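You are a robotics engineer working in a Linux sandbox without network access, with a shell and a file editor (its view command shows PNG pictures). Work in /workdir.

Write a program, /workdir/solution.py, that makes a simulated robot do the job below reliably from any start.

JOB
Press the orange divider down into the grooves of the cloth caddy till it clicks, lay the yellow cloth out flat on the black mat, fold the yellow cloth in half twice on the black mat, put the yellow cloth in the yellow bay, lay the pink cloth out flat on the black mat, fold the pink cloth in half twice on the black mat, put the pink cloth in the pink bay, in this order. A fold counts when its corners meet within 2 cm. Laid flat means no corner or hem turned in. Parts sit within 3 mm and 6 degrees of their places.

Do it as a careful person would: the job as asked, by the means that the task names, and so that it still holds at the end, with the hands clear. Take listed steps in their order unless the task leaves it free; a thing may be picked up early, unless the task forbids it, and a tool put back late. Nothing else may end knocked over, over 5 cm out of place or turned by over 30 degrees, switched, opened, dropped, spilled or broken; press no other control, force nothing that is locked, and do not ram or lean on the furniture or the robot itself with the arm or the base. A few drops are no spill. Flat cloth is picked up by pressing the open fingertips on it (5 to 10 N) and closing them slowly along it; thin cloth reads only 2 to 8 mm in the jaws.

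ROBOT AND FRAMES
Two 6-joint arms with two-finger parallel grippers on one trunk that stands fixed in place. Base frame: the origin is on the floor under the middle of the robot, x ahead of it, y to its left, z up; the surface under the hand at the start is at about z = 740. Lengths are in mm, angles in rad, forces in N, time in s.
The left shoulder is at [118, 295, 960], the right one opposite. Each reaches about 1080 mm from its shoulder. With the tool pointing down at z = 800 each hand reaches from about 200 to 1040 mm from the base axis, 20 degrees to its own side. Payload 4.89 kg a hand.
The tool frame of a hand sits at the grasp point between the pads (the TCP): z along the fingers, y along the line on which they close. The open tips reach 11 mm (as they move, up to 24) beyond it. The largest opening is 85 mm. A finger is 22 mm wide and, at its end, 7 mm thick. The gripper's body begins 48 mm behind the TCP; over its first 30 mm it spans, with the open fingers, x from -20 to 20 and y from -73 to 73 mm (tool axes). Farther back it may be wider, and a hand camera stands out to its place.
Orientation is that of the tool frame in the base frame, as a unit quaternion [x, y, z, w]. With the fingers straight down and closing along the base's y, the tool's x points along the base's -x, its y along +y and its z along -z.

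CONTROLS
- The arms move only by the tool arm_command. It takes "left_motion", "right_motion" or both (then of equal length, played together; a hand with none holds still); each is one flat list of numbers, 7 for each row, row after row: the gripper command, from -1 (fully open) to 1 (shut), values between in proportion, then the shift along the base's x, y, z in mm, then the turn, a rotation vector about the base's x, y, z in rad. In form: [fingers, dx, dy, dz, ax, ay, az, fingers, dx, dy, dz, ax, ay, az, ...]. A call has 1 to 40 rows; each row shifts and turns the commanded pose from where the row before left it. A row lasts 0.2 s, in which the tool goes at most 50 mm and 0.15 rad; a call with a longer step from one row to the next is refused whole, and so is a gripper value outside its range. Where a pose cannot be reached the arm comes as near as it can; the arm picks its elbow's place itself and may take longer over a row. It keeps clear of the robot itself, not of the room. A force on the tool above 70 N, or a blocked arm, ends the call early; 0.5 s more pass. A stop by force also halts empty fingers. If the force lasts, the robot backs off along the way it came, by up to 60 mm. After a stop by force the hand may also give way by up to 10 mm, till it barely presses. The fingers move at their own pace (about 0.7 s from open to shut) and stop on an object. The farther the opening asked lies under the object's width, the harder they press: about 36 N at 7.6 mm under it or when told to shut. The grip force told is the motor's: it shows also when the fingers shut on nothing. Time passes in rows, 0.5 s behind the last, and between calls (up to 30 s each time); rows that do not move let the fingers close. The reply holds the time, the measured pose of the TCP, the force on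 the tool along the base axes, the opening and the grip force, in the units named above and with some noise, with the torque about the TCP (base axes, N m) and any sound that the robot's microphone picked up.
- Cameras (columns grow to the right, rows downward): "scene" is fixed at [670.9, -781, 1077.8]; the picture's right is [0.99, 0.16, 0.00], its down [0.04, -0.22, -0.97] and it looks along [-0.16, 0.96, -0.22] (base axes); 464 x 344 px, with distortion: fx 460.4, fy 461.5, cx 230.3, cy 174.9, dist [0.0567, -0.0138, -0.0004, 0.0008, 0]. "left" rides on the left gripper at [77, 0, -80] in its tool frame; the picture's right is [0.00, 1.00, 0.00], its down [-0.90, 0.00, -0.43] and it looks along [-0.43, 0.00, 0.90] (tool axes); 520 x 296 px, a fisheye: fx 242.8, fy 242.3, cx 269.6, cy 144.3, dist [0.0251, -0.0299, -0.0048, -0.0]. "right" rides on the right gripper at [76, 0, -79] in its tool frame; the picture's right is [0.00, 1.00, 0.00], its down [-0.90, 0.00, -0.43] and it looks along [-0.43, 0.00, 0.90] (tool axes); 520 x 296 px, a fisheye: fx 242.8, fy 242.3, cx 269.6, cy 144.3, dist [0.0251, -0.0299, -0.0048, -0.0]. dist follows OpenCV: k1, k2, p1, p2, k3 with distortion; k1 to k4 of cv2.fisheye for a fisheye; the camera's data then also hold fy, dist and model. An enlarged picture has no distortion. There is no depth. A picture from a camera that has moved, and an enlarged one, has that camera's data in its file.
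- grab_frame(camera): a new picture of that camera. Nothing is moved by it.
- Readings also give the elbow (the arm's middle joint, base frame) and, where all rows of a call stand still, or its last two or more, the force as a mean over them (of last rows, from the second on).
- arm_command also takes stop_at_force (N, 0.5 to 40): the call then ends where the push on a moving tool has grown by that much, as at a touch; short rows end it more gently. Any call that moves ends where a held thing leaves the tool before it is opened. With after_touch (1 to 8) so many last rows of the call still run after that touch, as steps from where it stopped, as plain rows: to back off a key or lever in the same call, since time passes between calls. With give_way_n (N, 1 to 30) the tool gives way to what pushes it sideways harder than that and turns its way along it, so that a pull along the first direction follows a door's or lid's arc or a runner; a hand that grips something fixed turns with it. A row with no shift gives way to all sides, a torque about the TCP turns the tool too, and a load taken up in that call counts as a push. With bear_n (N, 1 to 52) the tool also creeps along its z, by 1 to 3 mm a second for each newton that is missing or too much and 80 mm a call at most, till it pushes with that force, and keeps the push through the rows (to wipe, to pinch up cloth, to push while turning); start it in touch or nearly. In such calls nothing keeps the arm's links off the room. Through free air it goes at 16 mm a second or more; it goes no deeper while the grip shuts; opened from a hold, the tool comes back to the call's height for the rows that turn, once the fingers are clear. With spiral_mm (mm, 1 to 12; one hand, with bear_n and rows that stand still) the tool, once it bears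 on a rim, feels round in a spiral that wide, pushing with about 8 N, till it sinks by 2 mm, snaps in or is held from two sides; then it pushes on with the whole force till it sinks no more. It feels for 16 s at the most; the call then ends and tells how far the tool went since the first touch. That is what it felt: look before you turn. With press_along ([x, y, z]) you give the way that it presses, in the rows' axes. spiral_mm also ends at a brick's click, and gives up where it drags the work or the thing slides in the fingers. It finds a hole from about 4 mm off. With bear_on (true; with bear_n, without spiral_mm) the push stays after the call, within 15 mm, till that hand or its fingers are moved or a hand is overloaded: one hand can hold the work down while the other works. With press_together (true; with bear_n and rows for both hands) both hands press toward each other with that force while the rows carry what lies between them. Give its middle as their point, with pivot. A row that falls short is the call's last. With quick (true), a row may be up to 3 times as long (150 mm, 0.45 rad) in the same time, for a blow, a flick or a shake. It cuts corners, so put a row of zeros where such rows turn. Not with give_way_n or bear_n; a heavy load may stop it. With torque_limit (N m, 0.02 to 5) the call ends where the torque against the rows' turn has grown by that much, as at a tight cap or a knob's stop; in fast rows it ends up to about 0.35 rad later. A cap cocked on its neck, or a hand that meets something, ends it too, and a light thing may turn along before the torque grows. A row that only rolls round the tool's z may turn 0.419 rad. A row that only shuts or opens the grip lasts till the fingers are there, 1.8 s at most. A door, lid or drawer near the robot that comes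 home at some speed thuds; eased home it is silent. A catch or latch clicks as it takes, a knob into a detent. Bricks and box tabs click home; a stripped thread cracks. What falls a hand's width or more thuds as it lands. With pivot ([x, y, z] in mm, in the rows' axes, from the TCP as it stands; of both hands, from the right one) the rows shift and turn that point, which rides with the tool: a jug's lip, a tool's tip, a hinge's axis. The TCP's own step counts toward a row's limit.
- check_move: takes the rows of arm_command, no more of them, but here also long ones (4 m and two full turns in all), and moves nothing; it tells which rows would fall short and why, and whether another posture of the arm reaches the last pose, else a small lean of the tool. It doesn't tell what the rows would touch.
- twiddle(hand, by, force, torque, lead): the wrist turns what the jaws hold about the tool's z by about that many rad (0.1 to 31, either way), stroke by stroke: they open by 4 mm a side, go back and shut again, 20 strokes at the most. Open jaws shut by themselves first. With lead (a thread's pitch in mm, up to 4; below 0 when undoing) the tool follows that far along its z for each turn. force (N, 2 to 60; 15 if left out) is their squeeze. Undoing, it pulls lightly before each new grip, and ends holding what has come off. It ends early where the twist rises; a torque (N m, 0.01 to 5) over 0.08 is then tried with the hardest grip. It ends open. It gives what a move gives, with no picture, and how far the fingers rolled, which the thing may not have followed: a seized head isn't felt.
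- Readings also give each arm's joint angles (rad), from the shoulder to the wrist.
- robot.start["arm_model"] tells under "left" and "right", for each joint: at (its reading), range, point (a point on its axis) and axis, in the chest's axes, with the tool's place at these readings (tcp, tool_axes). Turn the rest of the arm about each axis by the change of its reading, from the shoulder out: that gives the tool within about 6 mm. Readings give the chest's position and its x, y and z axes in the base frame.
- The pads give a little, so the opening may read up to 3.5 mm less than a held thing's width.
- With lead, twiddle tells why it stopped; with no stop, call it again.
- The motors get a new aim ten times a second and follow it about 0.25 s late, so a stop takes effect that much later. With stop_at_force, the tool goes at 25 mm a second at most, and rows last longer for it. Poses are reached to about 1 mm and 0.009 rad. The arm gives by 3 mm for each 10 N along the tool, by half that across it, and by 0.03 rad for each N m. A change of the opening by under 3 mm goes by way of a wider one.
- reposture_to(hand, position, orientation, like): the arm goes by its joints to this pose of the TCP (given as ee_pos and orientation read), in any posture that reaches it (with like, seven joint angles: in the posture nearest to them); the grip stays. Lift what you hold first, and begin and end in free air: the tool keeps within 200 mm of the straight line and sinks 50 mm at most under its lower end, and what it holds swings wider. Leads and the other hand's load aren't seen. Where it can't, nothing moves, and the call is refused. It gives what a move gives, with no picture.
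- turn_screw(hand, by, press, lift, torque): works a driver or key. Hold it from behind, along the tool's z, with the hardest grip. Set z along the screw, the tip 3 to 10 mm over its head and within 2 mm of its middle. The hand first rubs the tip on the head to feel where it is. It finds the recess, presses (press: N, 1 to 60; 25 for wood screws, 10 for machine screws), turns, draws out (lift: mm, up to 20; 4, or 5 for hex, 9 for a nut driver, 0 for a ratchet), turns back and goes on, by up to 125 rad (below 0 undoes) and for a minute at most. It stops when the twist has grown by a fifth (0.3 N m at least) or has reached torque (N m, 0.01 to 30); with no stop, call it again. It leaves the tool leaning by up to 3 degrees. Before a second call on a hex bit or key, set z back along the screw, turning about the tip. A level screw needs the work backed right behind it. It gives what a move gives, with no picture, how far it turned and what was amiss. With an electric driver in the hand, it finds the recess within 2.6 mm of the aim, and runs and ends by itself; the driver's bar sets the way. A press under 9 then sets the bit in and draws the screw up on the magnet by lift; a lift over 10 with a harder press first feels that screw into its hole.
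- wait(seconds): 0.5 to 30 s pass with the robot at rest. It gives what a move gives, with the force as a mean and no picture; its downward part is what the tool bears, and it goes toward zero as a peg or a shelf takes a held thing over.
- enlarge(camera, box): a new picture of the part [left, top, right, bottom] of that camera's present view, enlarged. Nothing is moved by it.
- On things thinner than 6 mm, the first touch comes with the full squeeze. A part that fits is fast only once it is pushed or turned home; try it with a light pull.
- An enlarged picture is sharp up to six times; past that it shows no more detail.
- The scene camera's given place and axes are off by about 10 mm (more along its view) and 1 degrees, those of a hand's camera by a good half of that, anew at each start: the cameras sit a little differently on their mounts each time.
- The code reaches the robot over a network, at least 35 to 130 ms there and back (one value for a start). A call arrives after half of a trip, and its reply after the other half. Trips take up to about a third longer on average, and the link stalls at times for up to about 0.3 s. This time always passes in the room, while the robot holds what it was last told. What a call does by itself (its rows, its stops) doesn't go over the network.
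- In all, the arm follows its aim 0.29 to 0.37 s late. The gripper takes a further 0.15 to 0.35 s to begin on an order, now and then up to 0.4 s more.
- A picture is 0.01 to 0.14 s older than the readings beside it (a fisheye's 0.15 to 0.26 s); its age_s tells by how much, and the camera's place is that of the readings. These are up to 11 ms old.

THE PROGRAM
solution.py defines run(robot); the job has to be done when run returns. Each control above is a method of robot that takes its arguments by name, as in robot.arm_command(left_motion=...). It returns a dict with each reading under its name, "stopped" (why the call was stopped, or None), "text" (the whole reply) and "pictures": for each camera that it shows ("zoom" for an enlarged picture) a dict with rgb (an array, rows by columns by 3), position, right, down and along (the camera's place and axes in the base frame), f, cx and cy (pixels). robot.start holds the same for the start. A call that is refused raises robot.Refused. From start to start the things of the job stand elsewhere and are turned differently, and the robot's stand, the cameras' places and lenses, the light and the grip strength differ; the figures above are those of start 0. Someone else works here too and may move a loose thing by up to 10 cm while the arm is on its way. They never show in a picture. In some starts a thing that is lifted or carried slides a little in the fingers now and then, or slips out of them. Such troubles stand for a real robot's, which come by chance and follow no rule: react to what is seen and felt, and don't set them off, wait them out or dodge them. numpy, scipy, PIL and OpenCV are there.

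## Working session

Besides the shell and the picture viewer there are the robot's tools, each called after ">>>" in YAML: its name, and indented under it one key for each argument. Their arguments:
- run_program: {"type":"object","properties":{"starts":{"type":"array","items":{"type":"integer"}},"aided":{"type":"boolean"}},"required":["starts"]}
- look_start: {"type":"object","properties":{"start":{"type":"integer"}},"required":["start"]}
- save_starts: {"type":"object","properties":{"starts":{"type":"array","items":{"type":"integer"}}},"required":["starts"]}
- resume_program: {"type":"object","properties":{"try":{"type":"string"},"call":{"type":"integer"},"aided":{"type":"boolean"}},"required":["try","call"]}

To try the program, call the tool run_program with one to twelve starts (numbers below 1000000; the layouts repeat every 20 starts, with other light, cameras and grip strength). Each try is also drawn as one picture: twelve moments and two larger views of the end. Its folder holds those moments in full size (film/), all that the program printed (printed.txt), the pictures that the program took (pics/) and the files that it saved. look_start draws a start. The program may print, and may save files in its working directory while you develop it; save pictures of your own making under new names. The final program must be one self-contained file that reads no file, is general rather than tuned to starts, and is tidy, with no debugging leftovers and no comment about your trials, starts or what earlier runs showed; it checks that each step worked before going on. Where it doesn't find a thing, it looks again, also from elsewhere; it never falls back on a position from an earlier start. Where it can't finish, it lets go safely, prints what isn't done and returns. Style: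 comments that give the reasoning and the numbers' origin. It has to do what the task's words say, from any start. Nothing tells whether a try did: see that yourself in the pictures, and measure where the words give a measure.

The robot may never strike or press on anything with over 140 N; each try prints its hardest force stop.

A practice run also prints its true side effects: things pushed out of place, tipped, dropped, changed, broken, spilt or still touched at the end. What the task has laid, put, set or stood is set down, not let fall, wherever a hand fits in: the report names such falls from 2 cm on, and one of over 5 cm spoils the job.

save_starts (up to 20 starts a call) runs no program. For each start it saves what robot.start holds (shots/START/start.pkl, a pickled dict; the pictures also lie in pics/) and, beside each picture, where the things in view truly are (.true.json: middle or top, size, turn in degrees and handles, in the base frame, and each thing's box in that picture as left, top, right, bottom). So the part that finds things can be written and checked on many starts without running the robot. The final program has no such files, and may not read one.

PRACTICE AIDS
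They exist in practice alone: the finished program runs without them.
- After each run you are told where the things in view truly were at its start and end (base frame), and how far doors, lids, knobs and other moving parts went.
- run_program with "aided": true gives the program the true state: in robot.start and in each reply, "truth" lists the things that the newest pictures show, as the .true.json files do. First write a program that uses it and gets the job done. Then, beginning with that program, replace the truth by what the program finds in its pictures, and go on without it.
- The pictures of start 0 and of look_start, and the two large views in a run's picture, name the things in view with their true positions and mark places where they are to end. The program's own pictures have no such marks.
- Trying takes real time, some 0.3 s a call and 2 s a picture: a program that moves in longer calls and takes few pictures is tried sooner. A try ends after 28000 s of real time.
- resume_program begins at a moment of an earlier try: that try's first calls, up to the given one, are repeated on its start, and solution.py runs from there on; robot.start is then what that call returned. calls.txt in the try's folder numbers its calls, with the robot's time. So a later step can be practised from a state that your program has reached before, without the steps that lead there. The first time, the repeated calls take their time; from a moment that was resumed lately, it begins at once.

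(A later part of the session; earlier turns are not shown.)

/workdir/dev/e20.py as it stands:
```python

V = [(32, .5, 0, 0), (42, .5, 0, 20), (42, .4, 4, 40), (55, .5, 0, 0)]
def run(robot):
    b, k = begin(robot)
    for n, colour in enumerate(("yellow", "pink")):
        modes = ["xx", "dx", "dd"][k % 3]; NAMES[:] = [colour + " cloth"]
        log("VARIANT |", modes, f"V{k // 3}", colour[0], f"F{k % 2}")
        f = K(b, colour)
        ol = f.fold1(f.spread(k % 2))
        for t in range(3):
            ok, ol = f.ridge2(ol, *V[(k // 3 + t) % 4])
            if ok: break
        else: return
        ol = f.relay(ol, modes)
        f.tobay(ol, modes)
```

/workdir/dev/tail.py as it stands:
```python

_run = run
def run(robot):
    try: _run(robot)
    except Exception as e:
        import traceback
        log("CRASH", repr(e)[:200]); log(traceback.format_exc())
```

View /workdir/dev/m.png

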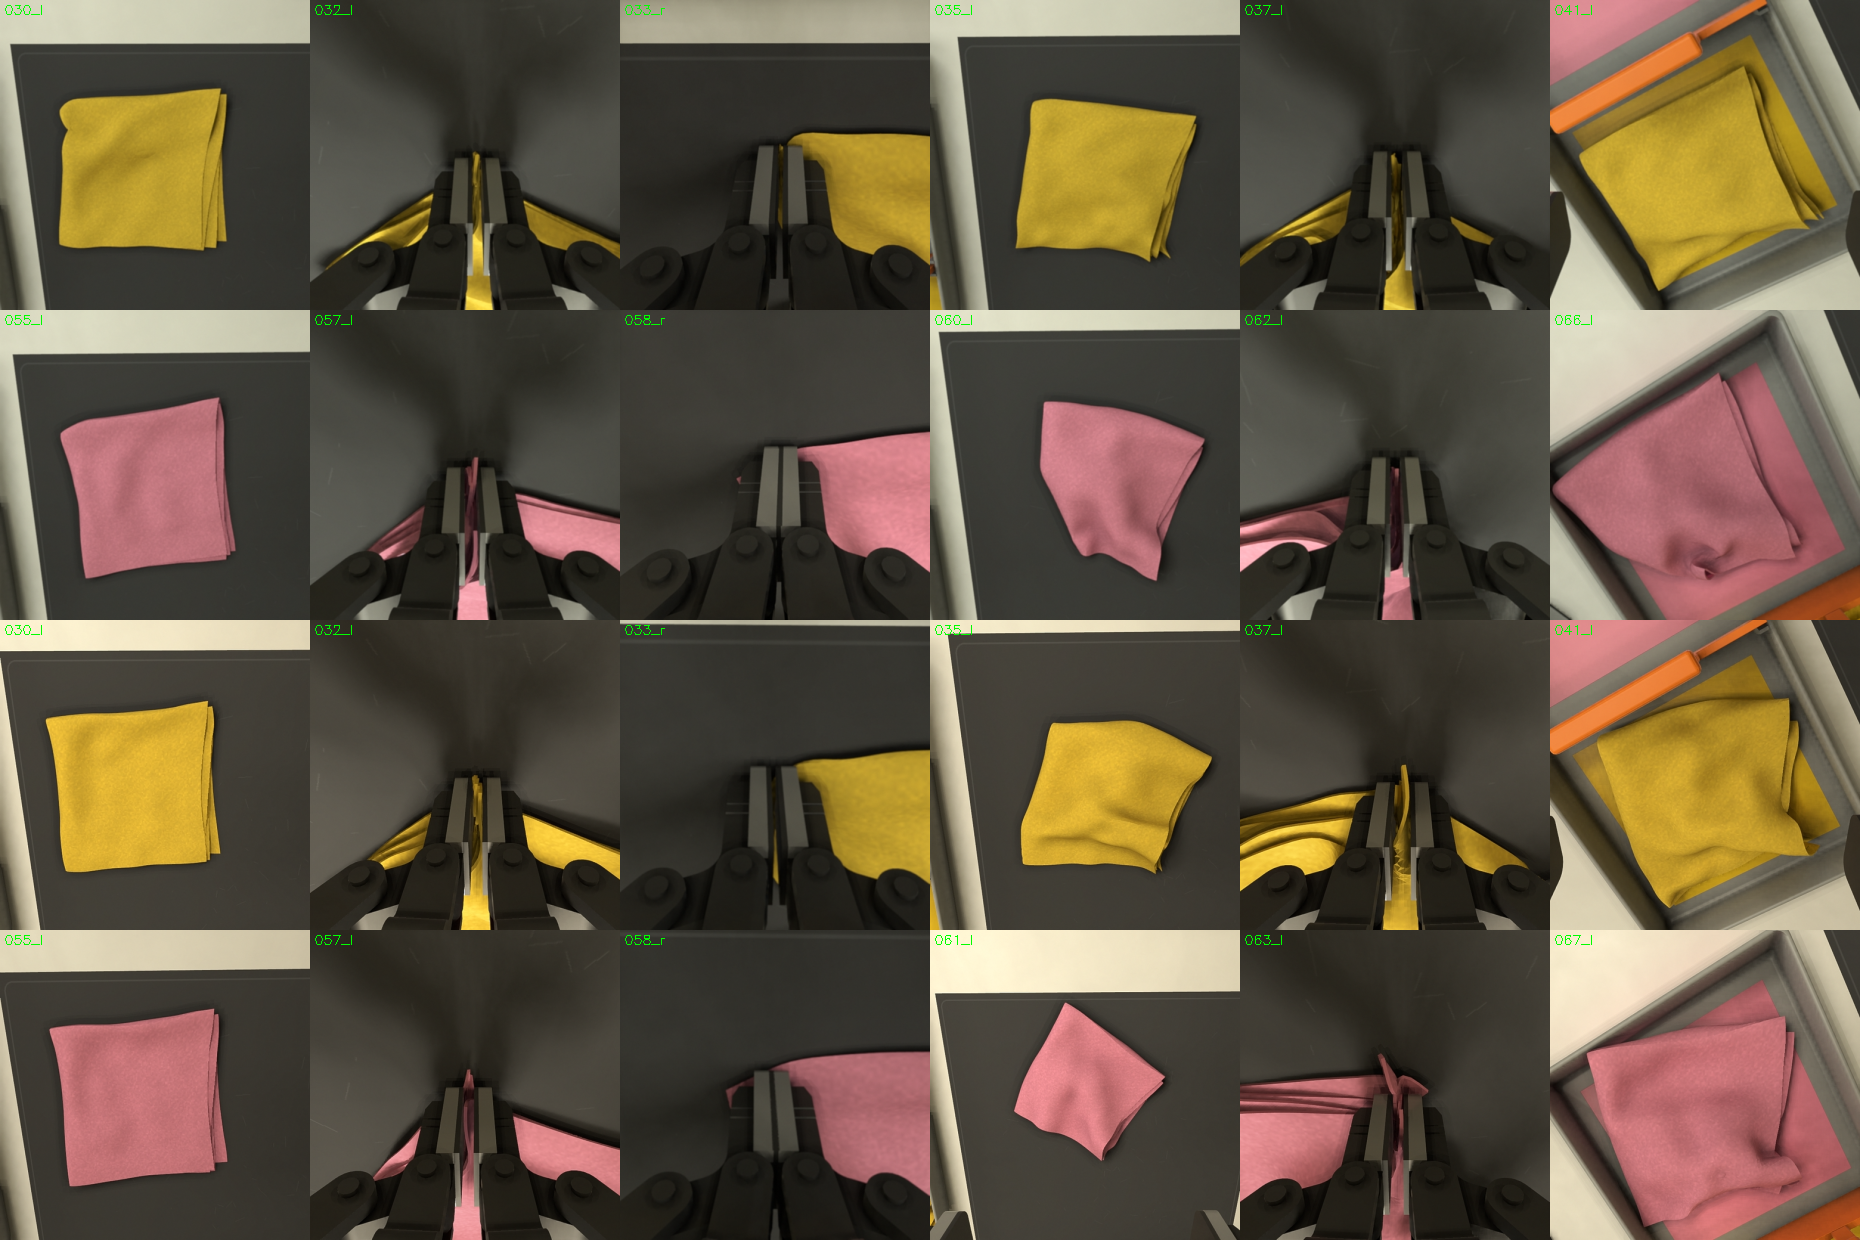

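```bash
cd /workdir/dev; ls; ls src; wc -l src/*.py j.py e20.py dbg.py tail.py; cat mk.sh; cat src/a_motion.py
```

```text
base.py
dbg.py
e1.py
e10.py
e11.py
e12.py
e13.py
e14.py
e15.py
e16.py
e17.py
e18.py
e19.py
e2.py
e20.py
e3.py
e4.py
e5.py
e6.py
e7.py
e8.py
e9.py
f.py
g.py
h.py
hang.py
i.py
j.py
lib.py
m.png
mk.sh
mont.py
pick.py
res.sh
res2.sh
src
starts0.png
starts1.png
starts2.png
starts3.png
starts4.png
t1.py
t2.py
t3.py
t4.py
t5.py
t6.py
t7.py
t8.py
t9.py
tail.py
x.py
y.py
z.py
a_motion.py
b_camera.py
c_survey.py
d_bench.py
e_divider.py
f_outline.py
g_spread.py
h_pinch.py
  229 src/a_motion.py
  147 src/b_camera.py
  176 src/c_survey.py
   87 src/d_bench.py
  201 src/e_divider.py
   76 src/f_outline.py
  102 src/g_spread.py
   56 src/h_pinch.py
  104 j.py
   15 e20.py
   88 dbg.py
    7 tail.py
 1288 total
#!/bin/bash
# usage: mk.sh experiment.py  -> builds a development solution.py and lib.py
cd /workdir/dev
cat src/*.py dbg.py > lib.py
cat lib.py "$@" tail.py > ../solution.py
python3 -m py_compile ../solution.py && date
import itertools
import math
from collections import namedtuple

import cv2
import numpy as np
from scipy import ndimage
from scipy.optimize import least_squares
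from scipy.spatial.transform import Rotation

# ----------------------------------------------------------------------------------------------
# Geometry
# ----------------------------------------------------------------------------------------------

HANDS = ("left", "right")
UP = np.array([0.0, 0.0, 1.0])
WIDE_OPEN = 85.0
Pose = namedtuple("Pose", "p R")      # the TCP, and the tool's axes as the columns of a matrix


class Trouble(Exception):
    """A step went wrong; the caller looks again and repeats it, or gives up."""


def unit(v):
    return np.asarray(v, float) / (np.linalg.norm(v) + 1e-12)


def toward(angle):
    return np.array([math.cos(angle), math.sin(angle)])


def heading(v):
    return math.atan2(v[1], v[0])


def across(v):
    """The level vector v turned a quarter turn to the left."""
    return np.array([-v[1], v[0]], float)


def wrap(angle, period=2 * math.pi):
    return (angle + period / 2) % period - period / 2


def at_height(xy, z):
    xy = np.asarray(xy, float)[..., :2]
    return np.concatenate([xy, np.full(xy.shape[:-1] + (1,), float(z))], axis=-1)


def turn(vector):
    return Rotation.from_rotvec(vector).as_matrix()


def leaning(lean):
    """The turn that swings downward fingers toward the level vector lean, by its length in rad."""
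    return turn([lean[1], -lean[0], 0.0])


def tool_axes(yaw, lean=(0.0, 0.0)):
    """Fingers down with the camera looking toward yaw and the jaws closing across it, then leant."""
    return leaning(lean) @ turn(yaw * UP) @ np.diag([-1.0, 1.0, -1.0])


def raised(pose, by):
    return Pose(pose.p + by * UP, pose.R)


def tip_reach(opening):
    """How far the fingertips stand beyond the TCP.

    They swing on 57 mm links, from 11 mm when wide open to 24 mm when nearly shut."""
    sine = opening / 114.0 - 0.087
    return 11.0 + 53.7 * (math.sqrt(1 - sine * sine) - 0.7525)


def tip_pose(point, R, opening=0.0):
    """The pose that puts the middle of the fingertips over a point, their lowest edge at its height."""
    # A tip is 22 mm wide and 7 mm thick, so one of its edges hangs lower when the tool leans.
    droop = 11.0 * abs(R[2, 0]) + (opening / 2 + 7.0) * abs(R[2, 1])
    return Pose(np.asarray(point, float) + droop * UP - tip_reach(opening) * R[:, 2], R)


# ----------------------------------------------------------------------------------------------
# Arms
# ----------------------------------------------------------------------------------------------

class Arms:
    """Moves one or both hands through poses, and keeps the latest readings."""

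    ROW_TIME, ROW_TURN, MOST_ROWS = 0.2, 0.14, 40       # just inside arm_command's limits

    def __init__(self, robot):
        self.robot = robot
        self.reading = robot.start
        self.model = robot.start["arm_model"]
        self.chest = np.array(robot.start["chest position"], float)
        self.aim = {hand: self.pose(hand) for hand in HANDS}
        self.opening = {hand: WIDE_OPEN for hand in HANDS}
        self.felt = {hand: np.zeros(3) for hand in HANDS}       # the force during the last move
        self.heard = []
        self.at_rest = True

    def pose(self, hand):
        return Pose(np.array(self.reading[hand + "_ee_pos"], float),
                    Rotation.from_quat(self.reading[hand + "_orientation"]).as_matrix())

    def tip(self, hand):
        p, R = self.pose(hand)
        return p + tip_reach(self.width(hand)) * R[:, 2]

    def width(self, hand):
        return float(self.reading[hand + "_width"])

    def force(self, hand):
        return np.array(self.reading.get(hand + "_mean force", self.reading[hand + "_ft_force"]), float)

    def shoulder(self, hand):
        return self.chest + np.array(self.model[hand]["point"][0], float)

    def bearing(self, hand, point):
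        """The heading from the arm's first axis to a point; the wrist rolls 2.7 rad either way of it."""
        return heading(np.asarray(point)[:2] - self.shoulder(hand)[:2])

    def slack(self, hand, pose):
        """How far the arm is from being stretched straight at a pose, in mm.

        Lengths from arm_model: upper arm 425, forearm 392, sideways offset 134, wrist link 100,
        and 242 from the wrist to the TCP."""
        fingers = pose.R[:, 2]
        wrist = pose.p - 242.0 * fingers - self.shoulder(hand)
        offset = math.asin(min(1.0, 134.0 / np.linalg.norm(wrist[:2])))
        ahead = toward(heading(wrist) + (offset if hand == "left" else -offset))
        link = unit(np.cross(fingers, at_height(across(ahead), 0)))
        return 817.0 - np.linalg.norm(wrist - 100.0 * link)

    def play(self, rows, **options):
        """Sends rows, given as {hand: [(opening, shift, turn), ...]}; returns why it stopped, or None."""
        count = len(next(iter(rows.values())))
        for first in range(0, count, self.MOST_ROWS):
            motions = {}
            for hand, its_rows in rows.items():
                flat = []
                for opening, shift, spin in its_rows[first:first + self.MOST_ROWS]:
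                    flat += [1 - 2 * opening / WIDE_OPEN, *shift, *spin]
                    self.aim[hand] = Pose(self.aim[hand].p + shift, turn(spin) @ self.aim[hand].R)
                    self.opening[hand] = opening
                motions[hand + "_motion"] = [float(value) for value in flat]
            self.at_rest = False
            try:
                self._keep(self.robot.arm_command(**motions, **options))
                stopped = self.reading["stopped"]
                self.felt = {hand: self.force(hand) for hand in HANDS}
            finally:
                self._recover_aims(rows, 0.0 if options else 2.0)
            if stopped:
                return stopped
        return None

    def settle(self):
        """Waits out the arm's lag and a picture's age, so that the next picture matches the readings."""
        if not self.at_rest:
            self._keep(self.robot.wait(seconds=0.6))
            self.at_rest = True

    def _keep(self, reading):
        self.reading = reading
        if reading.get("heard"):
            self.heard.append(str(reading["heard"]))

    def _recover_aims(self, hands, tolerance):
        # Rows are steps from the commanded pose. Where the robot has changed that by itself, it is
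        # found again from the pose at rest and the arm's give: 0.3 mm/N along the tool, half across.
        def astray(hand):
            return np.linalg.norm(self.pose(hand).p - self.aim[hand].p) > tolerance or twisted(hand)

        def twisted(hand):
            return Rotation.from_matrix(self.pose(hand).R @ self.aim[hand].R.T).magnitude() > 0.02

        if any(astray(hand) for hand in hands):
            self.settle()
        for hand in filter(astray, hands):
            (p, R), force = self.pose(hand), self.force(hand)
            if np.linalg.norm(force) > 3.0:                 # below that it is sensor noise
                p = p - R @ (np.array([0.15, 0.15, 0.3]) * (R.T @ force))
            self.aim[hand] = Pose(p, R if twisted(hand) else self.aim[hand].R)

    def rows_through(self, paths, speed, opening=None):
        """Rows that take the hands through their lists of poses in step with each other."""
        rows = {hand: [] for hand in paths}
        here = {hand: self.aim[hand] for hand in paths}
        for goals in zip(*paths.values()):
            legs = {hand: (goal.p - here[hand].p, Rotation.from_matrix(goal.R @ here[hand].R.T).as_rotvec())
                    for hand, goal in zip(paths, goals)}
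            count = max(max(1, math.ceil(np.linalg.norm(shift) / (speed * self.ROW_TIME)),
                            math.ceil(np.linalg.norm(spin) / self.ROW_TURN)) for shift, spin in legs.values())
            for hand, (shift, spin) in legs.items():
                jaws = self.opening[hand] if opening is None else opening
                rows[hand] += [(jaws, shift / count, spin / count)] * count
            here = dict(zip(paths, goals))
        return rows

    def follow(self, paths, speed=220.0, opening=None):
        """Moves through {hand: [pose, ...]} at speed mm/s and makes sure that the hands got there."""
        for _ in range(2):
            stopped = self.play(self.rows_through(paths, speed, opening))
            if stopped:
                raise Trouble(stopped)
            paths = {hand: path[-1:] for hand, path in paths.items()}
            short = [hand for hand, path in paths.items() if np.linalg.norm(self.pose(hand).p - path[0].p) > 8.0]
            if not short:
                return
            if np.linalg.norm(self.felt[short[0]]) > 8.0:
                break
        raise Trouble(f"the {short[0]} hand fell short of its goal")

    def go(self, goals, speed=220.0, opening=None):
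        self.follow({hand: [goal] for hand, goal in goals.items()}, speed, opening)

    def go_exactly(self, goals, speed=220.0, opening=None):
        """Also takes out the millimetre or two by which the arm misses a pose."""
        self.go(goals, speed, opening)
        self._recover_aims(goals, 0.0)
        self.go(goals)

    def stand(self, hands, openings, **options):
        """Rows that move the fingers alone, through a list of openings."""
        zero = np.zeros(3)
        return self.play({hand: [(opening, zero, zero) for opening in openings] for hand in hands}, **options)
```

```bash
cd /workdir/dev; cat src/b_camera.py src/c_survey.py src/d_bench.py
```

```text
# ----------------------------------------------------------------------------------------------
# Cameras
# ----------------------------------------------------------------------------------------------

def told_axes(picture):
    return np.column_stack([picture[name] for name in ("right", "down", "along")])


class View:
    """A picture from a hand camera, with the geometry to go between its pixels and the base frame."""

    def __init__(self, picture, mount, tool, opening):
        self.picture, self.tool, self.opening = picture, tool, opening
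        self.rgb = picture["rgb"]
        self.focal = np.array([picture["f"], picture.get("fy", picture["f"])], float)
        self.centre = np.array([picture["cx"], picture["cy"]], float)
        self.remount(mount)

    def remount(self, mount):
        """mount holds the way from the TCP to the camera (mm) and its twist (rad), in its told axes."""
        self.mount, told = mount, told_axes(self.picture)
        self.place = self.tool.p + told @ mount[:3]
        self.axes = told @ turn(mount[3:])

    def pixels(self, points):
        local = (np.asarray(points, float) - self.place) @ self.axes
        side, depth = local[..., :2], local[..., 2:]
        if self.picture.get("model") != "fisheye":
            return self.centre + self.focal * side / np.maximum(depth, 1e-3)
        radius = np.linalg.norm(side, axis=-1, keepdims=True) + 1e-9
        angle = np.minimum(np.arctan2(radius, depth), 1.3)      # the lens law turns back beyond its rim
        law = 1 + sum(k * angle ** (2 * n + 2) for n, k in enumerate(self.picture["dist"]))
        return self.centre + self.focal * side * angle * law / radius

    def rays(self, pixels):
        """Lines of sight of an enlarged picture, which has no distortion."""
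        return at_height((np.asarray(pixels, float) - self.centre) / self.focal, 1.0) @ self.axes.T

    def on_plane(self, pixels, z):
        rays = self.rays(pixels)
        return (self.place + rays * (z - self.place[2]) / rays[..., 2:])[..., :2]

    def unblocked(self):
        """The pixels that show the room rather than this hand's own gripper or the lens's rim."""
        free = np.ones(self.rgb.shape[:2], np.uint8)
        half, tip = self.opening / 2, tip_reach(self.opening)
        # Boxes in the tool frame, a few mm larger than the fingers, their links and the body.
        boxes = [((-42, 42), (-45, 45), (-75, -42))]
        for side in (-1, 1):
            boxes.append(((-16, 16), (side * (half - 5), side * (half + 20)), (-30, tip + 5)))
            boxes.append(((-25, 25), (side * (half - 15), side * 80), (-75, tip - 32)))
        for box in boxes:
            corners = np.array(list(itertools.product(*(np.linspace(*span, 3) for span in box))))
            outline = np.clip(self.pixels(self.tool.p + corners @ self.tool.R.T), -9999, 9999)
            cv2.fillConvexPoly(free, cv2.convexHull(outline.astype(np.int32)), 0)
        if self.picture.get("model") == "fisheye":
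            rows, columns = np.indices(free.shape)
            free[np.hypot(columns - self.centre[0], rows - self.centre[1]) > self.focal[0]] = 0
        return free > 0


class Plan:
    """A view redrawn as a map of a level plane: columns run along x and rows along y."""

    def __init__(self, view, z, middle, half, cell=1.0):
        self.view, self.z, self.cell = view, z, cell
        self.origin = np.asarray(middle, float)[:2] - half
        count = int(2 * half / cell) + 1
        cells = np.stack(np.meshgrid(np.arange(count), np.arange(count)), axis=-1)
        source = view.pixels(at_height(self.points(cells), z)).astype(np.float32)
        self.rgb = cv2.remap(view.rgb, source, None, cv2.INTER_LINEAR)
        self.seen = cv2.remap(view.unblocked().astype(np.uint8) * 255, source, None, cv2.INTER_LINEAR) == 255

    def points(self, cells):
        return self.origin + self.cell * np.asarray(cells, float)

    def cells(self, points):
        return (np.asarray(points, float)[..., :2] - self.origin) / self.cell

    def sample(self, image, points):
        return sample(image, self.cells(points))


def sample(image, pixels):
    """An image's values between its pixels; zero outside it."""
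    pixels = np.asarray(pixels, float)
    flat = pixels.reshape(-1, 2)
    values = ndimage.map_coordinates(np.asarray(image, np.float32), [flat[:, 1], flat[:, 0]], order=1)
    return values.reshape(pixels.shape[:-1])


class Eyes:
    """Takes pictures with the hand cameras."""

    # The open fingers hide the picture's lower part; the middle of the rest lies 13 degrees
    # from the fingers' direction, so an upright hand looks down at that slant.
    SLANT = math.radians(13)

    def __init__(self, robot, arms):
        self.robot, self.arms = robot, arms
        self.mount, self.first = {}, {}
        for hand in HANDS:
            picture = robot.grab_frame(camera=hand)["pictures"][hand]
            way = told_axes(picture).T @ (picture["position"] - arms.pose(hand).p)
            self.mount[hand] = np.concatenate([way, np.zeros(3)])
            self.first[hand] = self._view(hand, picture)

    def _view(self, hand, picture):
        return View(picture, self.mount[hand], self.arms.pose(hand), self.arms.width(hand))

    def wide(self, hand):
        self.arms.settle()
        return self._view(hand, self.robot.grab_frame(camera=hand)["pictures"][hand])

    def expected(self, hand, tool):
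        """The geometry of the whole fisheye view as it would be from a tool pose."""
        first = self.first[hand]
        swing = tool.R @ first.tool.R.T
        picture = dict(first.picture, **{name: swing @ first.picture[name] for name in ("right", "down", "along")})
        return View(picture, self.mount[hand], tool, self.arms.width(hand))

    def close_up(self, hand, points):
        """An enlarged picture that takes in the given points."""
        self.arms.settle()
        whole = self.expected(hand, self.arms.pose(hand))
        pixels = whole.pixels(points)
        size = np.array(whole.rgb.shape[1::-1])
        # The enlarged picture is square and takes its scale from the box's width.
        side = np.minimum(max(np.ptp(pixels, axis=0).max(), 80), size)
        low = np.clip((pixels.min(axis=0) + pixels.max(axis=0) - side) / 2, 0, size - side)
        reply = self.robot.enlarge(camera=hand, box=[int(value) for value in (*low, *(low + side))])
        return self._view(hand, reply["pictures"]["zoom"])

    def pose_to_see(self, hand, point, yaw, distance, slant=SLANT):
        """The tool pose whose camera sees a point from that far, looking toward yaw and down at a slant."""
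        R = tool_axes(yaw, (slant - self.SLANT) * toward(yaw))
        sight = at_height(math.sin(slant) * toward(yaw), -math.cos(slant))
        first = self.first[hand]
        return Pose(point - distance * sight - R @ first.tool.R.T @ (first.place - first.tool.p), R)


def square(middle, half, yaw=0.0):
    """The corners of a level square or rectangle, anticlockwise."""
    corners = np.array([[-1, -1], [1, -1], [1, 1], [-1, 1]]) * half
    return np.asarray(middle, float)[:2] + corners @ np.array([toward(yaw), across(toward(yaw))])


# ----------------------------------------------------------------------------------------------
# Colours, the mat and the caddy
# ----------------------------------------------------------------------------------------------

TABLE_GUESS = 740.0     # from the task's words; the calibration measures it
# Hue (degrees), how far it may stray, and least saturation, once the table is made neutral grey.
# Bare wood has nearly the hue of the yellow, but a saturation of only 0.5.
COLOURS = {"yellow": (46, 12, 0.55), "pink": (-18, 20, 0.22), "orange": (21, 8, 0.5)}
Rectangle = namedtuple("Rectangle", "middle half yaw")


def neutral_colour(view):
    """The camera's colour cast. Most of what lies before the robot is white, grey or black."""
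    plan = Plan(view, TABLE_GUESS, view.tool.p, 350, 5)
    rgb = plan.rgb[plan.seen].astype(float)
    rgb = rgb[(rgb.max(axis=1) < 250) & (rgb.min(axis=1) > 25)]
    return np.median(rgb / rgb.mean(axis=1, keepdims=True), axis=0)


def balanced(rgb, neutral):
    return cv2.GaussianBlur((rgb / neutral).astype(np.float32), (0, 0), 0.6)


def colour_mask(rgb, neutral, colour):
    middle, stray, least = COLOURS[colour]
    hue, saturation, value = cv2.split(cv2.cvtColor(balanced(rgb, neutral), cv2.COLOR_RGB2HSV))
    # Where bright light clips the red channel, the hue drifts away from red.
    drift = 4.0 * (rgb[..., 0] > 248)
    return (np.abs(wrap(hue - middle - drift * np.sign(middle), 360)) < stray + drift) & (saturation > least) & (value > 20)


def colourfulness(rgb, neutral):
    return np.ptp(balanced(rgb, neutral), axis=2)


def blobs(mask, least):
    """The connected parts of a mask that have at least so many pixels, the largest first."""
    count, labels, stats, _ = cv2.connectedComponentsWithStats(mask.astype(np.uint8))
    sizes = stats[:, cv2.CC_STAT_AREA]
    return [labels == n for n in sorted(range(1, count), key=lambda n: -sizes[n]) if sizes[n] >= least]


def box_round(plan, mask):
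    """The smallest rectangle round a mask, and the share of it that the mask fills."""
    middle, size, degrees = cv2.minAreaRect(np.argwhere(mask)[:, ::-1].astype(np.float32))
    size = np.array(size) + 1
    return Rectangle(plan.points(middle), size * plan.cell / 2, math.radians(degrees)), mask.sum() / size.prod()


def whole_table(view, z=TABLE_GUESS):
    return Plan(view, z, view.tool.p[:2] + [150, 0], 650, 3.0)


def spot_mat(view, neutral):
    """The black mat, roughly: a dark grey rectangle with room for a spread cloth."""
    plan = whole_table(view)
    _, saturation, value = cv2.split(cv2.cvtColor(balanced(plan.rgb, neutral), cv2.COLOR_RGB2HSV))
    dark = plan.seen & (saturation < 0.2) & (value < 0.5 * np.percentile(value[plan.seen], 75))
    # Opening cuts off the narrow shadows that may join it.
    for blob in blobs(cv2.morphologyEx(dark.astype(np.uint8), cv2.MORPH_OPEN, np.ones((15, 15))), 9000):
        box, fill = box_round(plan, blob)
        if fill > 0.85 and 160 < box.half.min() and box.half.max() < 260:
            return box
    return None


def spot_bays(view, neutral):
    """The two bay floors, roughly: evenly coloured squares side by side, unlike the wrinkled cloths."""
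    plan = whole_table(view)
    value = balanced(plan.rgb, neutral).max(axis=2)
    found = {"yellow": [], "pink": []}
    for colour, floors in found.items():
        for blob in blobs(colour_mask(plan.rgb, neutral, colour) & plan.seen, 1500):
            box, fill = box_round(plan, blob)
            inner = value[ndimage.binary_erosion(blob, iterations=4)]
            if fill > 0.88 and 55 < box.half.min() and box.half.max() < 100 and inner.std() < 0.08 * inner.mean():
                floors.append(box)
    for yellow, pink in itertools.product(found["yellow"], found["pink"]):
        if abs(np.linalg.norm(yellow.middle - pink.middle) - 2 * Caddy.PATCH_OFFSET) < 30:
            return Caddy((yellow.middle + pink.middle) / 2, heading(yellow.middle - pink.middle))
    return None


class Caddy:
    """Where the caddy stands. Its axis points from the pink bay to the yellow one; the grooves lie across its middle."""

    HALF = np.array([198.0, 99.0])      # outside, along and across the axis
    FLOOR, RIM = 4.0, 40.0              # heights over the table
    BAY_OFFSET, BAY_HALF = 98.0, 94.0   # from the caddy's middle to a bay's middle; half a bay's inside
    PATCH_OFFSET, PATCH_HALF = 100.0, 80.0      # the same for the coloured patch on a bay's floor

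    def __init__(self, middle, yaw):
        self.middle, self.yaw = np.asarray(middle, float), yaw

    def outward(self, colour):
        return toward(self.yaw) * (1 if colour == "yellow" else -1)

    def bay(self, colour):
        return self.middle + self.BAY_OFFSET * self.outward(colour)


def edge_pixels(view, image, box, z, search):
    """For each side of a level rectangle, the pixels near it where the image rises most going inward."""
    corners, free = square(*box), view.unblocked()
    offsets = np.arange(-search, search + 0.01, 0.2)
    sides = []
    for start, end in zip(corners, np.roll(corners, -1, axis=0)):
        inward = across(unit(end - start))
        stations = start + np.linspace(0.06, 0.94, 45)[:, None] * (end - start)
        scans = view.pixels(at_height(stations[:, None] + offsets[:, None] * inward, z))
        rise = ndimage.gaussian_filter1d(sample(image, scans), 4, axis=1, order=1, mode="nearest")
        good = (sample(free, scans).min(axis=1) > 0.99) & (rise.max(axis=1) > 0.8)
        sides.append(scans[np.arange(len(scans)), rise.argmax(axis=1)][good])
    return sides


def edge_errors(view, sides, box, z):
    """How far those pixels, laid on the plane, miss the rectangle's sides, in mm."""
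    corners = square(*box)
    return np.concatenate([(view.on_plane(pixels, z) - start) @ across(unit(end - start))
                           for pixels, start, end in zip(sides, corners, np.roll(corners, -1, axis=0))])


def fit_edges(views, images, layout, guess, z, calibrate):
    """Fits the level rectangles that layout(values) gives to their edges in views of one camera.

    With calibrate the camera's mount is fitted too: only the true one makes the edges fall in the
    same place from every side and distance. Returns the values and the mount."""
    def misses(values):
        for view in views:
            view.remount(values[count:] if calibrate else told)
        return np.concatenate([edge_errors(view, sides, box, z) for view, found in zip(views, edges)
                               for sides, box in zip(found, layout(values))])

    def errors(values):
        # The task puts the mount within about 6 mm and 0.01 rad of the told one.
        return np.concatenate([misses(values), 0.3 * (views[0].mount - told) / np.repeat([6.0, 0.01], 3)])

    count, told = len(guess), views[0].mount
    values = np.concatenate([guess, told if calibrate else []])
    for search in (19.0, 6.0, 3.0):     # first as wide as an uncalibrated camera may be off, then narrowly
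        edges = [[edge_pixels(view, image, box, z, search) for box in layout(values)]
                 for view, image in zip(views, images)]
        if len(misses(values)) < 60 * len(views):
            raise Trouble("too little of the outline is in sight")
        values = least_squares(errors, values, loss="cauchy", f_scale=search / 5, x_scale="jac", max_nfev=40).x
        typical = np.percentile(np.abs(misses(values)), 80)
    log("fit_edges", values[:count], views[0].mount[:3] - told[:3], 1000 * views[0].mount[3:], typical)
    if typical > 1.2:
        raise Trouble("the outline does not fit")
    return values[:count], views[0].mount


def fit_mat(views, mat, table):
    """The mat's exact place and the camera's mount, from views of the bare mat from several sides."""
    def layout(values):
        return [Rectangle(values[:2], values[2:4], values[4])]

    images = [-view.rgb.mean(axis=2) for view in views]
    values, mount = fit_edges(views, images, layout, [*mat.middle, *mat.half, mat.yaw], table, True)
    return layout(values)[0], mount


def fit_caddy(views, neutral, caddy, table):
    """The caddy's exact place from its floor patches; from three views or more also the camera's mount."""
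    def layout(values):
        placed, scale = Caddy(values[:2], values[2]), values[3]
        return [Rectangle(placed.middle + scale * Caddy.PATCH_OFFSET * placed.outward(colour),
                          scale * Caddy.PATCH_HALF, placed.yaw) for colour in ("yellow", "pink")]

    images = [colourfulness(view.rgb, neutral) for view in views]
    values, mount = fit_edges(views, images, layout, [*caddy.middle, caddy.yaw, 1.0], table + Caddy.FLOOR,
                              len(views) >= 3)
    return Caddy(values[:2], values[2]), mount


class Bench:
    """The workplace as the robot has found it: table height, mat and caddy."""

    def __init__(self, robot):
        self.arms = Arms(robot)
        self.eyes = Eyes(robot, self.arms)
        self.neutral = {hand: neutral_colour(self.eyes.first[hand]) for hand in HANDS}
        self.table = TABLE_GUESS
        self.mat = self.caddy = None

    def over(self, xy, height):
        return at_height(xy, self.table + height)

    def reach(self, hand, xy, height, yaw, lean=(0.0, 0.0), opening=0.0):
        """The pose with the fingertips there; at the rim of the arm's reach they lean outward as needed."""
        outward = toward(self.arms.bearing(hand, xy))
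        for more in np.arange(0.0, 0.8, 0.04):
            pose = tip_pose(self.over(xy, height), tool_axes(yaw, lean + more * outward), opening)
            if self.arms.slack(hand, pose) > 10.0:
                break
        return pose

    def park(self, hand):
        """Takes a hand out of the other's way: first sideways at a safe height, as the arms may overlap."""
        side = 1 if hand == "left" else -1
        rest = Pose(self.over(self.arms.shoulder(hand)[:2] + [370, 220], 260), tool_axes(-0.6 * side))
        p, R = self.arms.aim[hand]
        if np.linalg.norm(p - rest.p) > 5:
            high = at_height(p, max(p[2], self.table + 135))        # the fingertips clear the divider
            aside = at_height((p + rest.p) / 2, high[2])
            self.arms.follow({hand: [Pose(high, R), Pose(aside, R), rest]})

    def face(self, hand, point, yaw, distance, slant=Eyes.SLANT):
        """Turns a hand's camera on a point, from nearer the shoulder if that is all the arm can do."""
        pose = self.eyes.pose_to_see(hand, point, yaw, distance, slant)
        while self.arms.slack(hand, pose) < 15.0:
            pose = Pose(pose.p + 10.0 * unit(self.arms.shoulder(hand) - pose.p), pose.R)
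        self.arms.go({hand: pose}, opening=WIDE_OPEN)

    def look(self, hand, xy, half, yaw, distance, slant=Eyes.SLANT):
        """An enlarged picture of a square of the table."""
        self.face(hand, self.over(xy, 0), yaw, distance, slant)
        return self.eyes.close_up(hand, self.over(square(xy, half, yaw), 0))

    def search(self, hand, spot, name, first=250):
        """Looks over the table on the hand's side, from one place after another, till spot finds the thing."""
        side = 1 if hand == "left" else -1
        for y, yaw in ((first, 0.0), (100, 0.0), (450, 0.0), (250, -0.7), (250, 0.7), (0, -0.4)):
            self.arms.go({hand: Pose(self.over([540, side * y], 440), tool_axes(side * yaw))}, opening=WIDE_OPEN)
            found = spot(self.eyes.wide(hand), self.neutral[hand])
            if found is not None:
                return found
        raise Trouble(f"the {name} is nowhere to be seen")

    def survey_mat(self):
        """Finds the mat, feels the table's height on it and calibrates the left camera on its outline."""
        self.park("right")
        mat = self.search("left", spot_mat, "black mat")
        self.arms.go({"left": self.reach("left", mat.middle, 20, 0.0)}, opening=0.0)
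        self.arms.play(self.arms.rows_through({"left": [raised(self.arms.aim["left"], -45)]}, 15), stop_at_force=3)
        self.arms.stand(["left"], [0.0] * 5, bear_n=4)
        self.table = self.arms.tip("left")[2] + 0.5         # the pads give that much
        log("table", self.table)
        self.arms.go({"left": raised(self.arms.aim["left"], 100)})
        # The whole mat from three sides fixes the camera's twist, a corner from close by its place.
        views = [self.look("left", mat.middle, mat.half.max() + 40, yaw, 520) for yaw in (1.5, 0.0, -1.5)]
        whole = [box for box in (spot_mat(view, self.neutral["left"]) for view in views) if box is not None] or [mat]
        mat = max(whole, key=lambda box: box.half.prod())._replace(middle=np.mean([box.middle for box in whole], axis=0))
        corner = min(square(mat.middle, 0.8 * mat.half, mat.yaw),
                     key=lambda xy: np.linalg.norm(xy - self.arms.shoulder("left")[:2]))
        views += [self.look("left", corner, 110, yaw, 260, 0.5) for yaw in (-1.5, 0.0)]
        self.mat, self.eyes.mount["left"] = fit_mat(views, mat, self.table)

    def survey_caddy(self):
        """Finds the empty caddy and calibrates the right camera on its floor patches."""
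        self.park("left")
        caddy = self.search("right", spot_bays, "cloth caddy")
        views = [self.look("right", caddy.middle, 210, yaw, distance, slant)
                 for yaw, distance, slant in ((-1.2, 330, 0.1), (0.2, 470, 0.3), (1.6, 330, 0.4))]
        self.caddy, self.eyes.mount["right"] = fit_caddy(views, self.neutral["right"], caddy, self.table)

    def find_caddy_again(self, hand):
        caddy = self.search(hand, spot_bays, "cloth caddy")
        view = self.look(hand, caddy.middle, 210, self.arms.bearing(hand, caddy.middle), 400, 0.1)
        self.caddy, _ = fit_caddy([view], self.neutral[hand], caddy, self.table)
```

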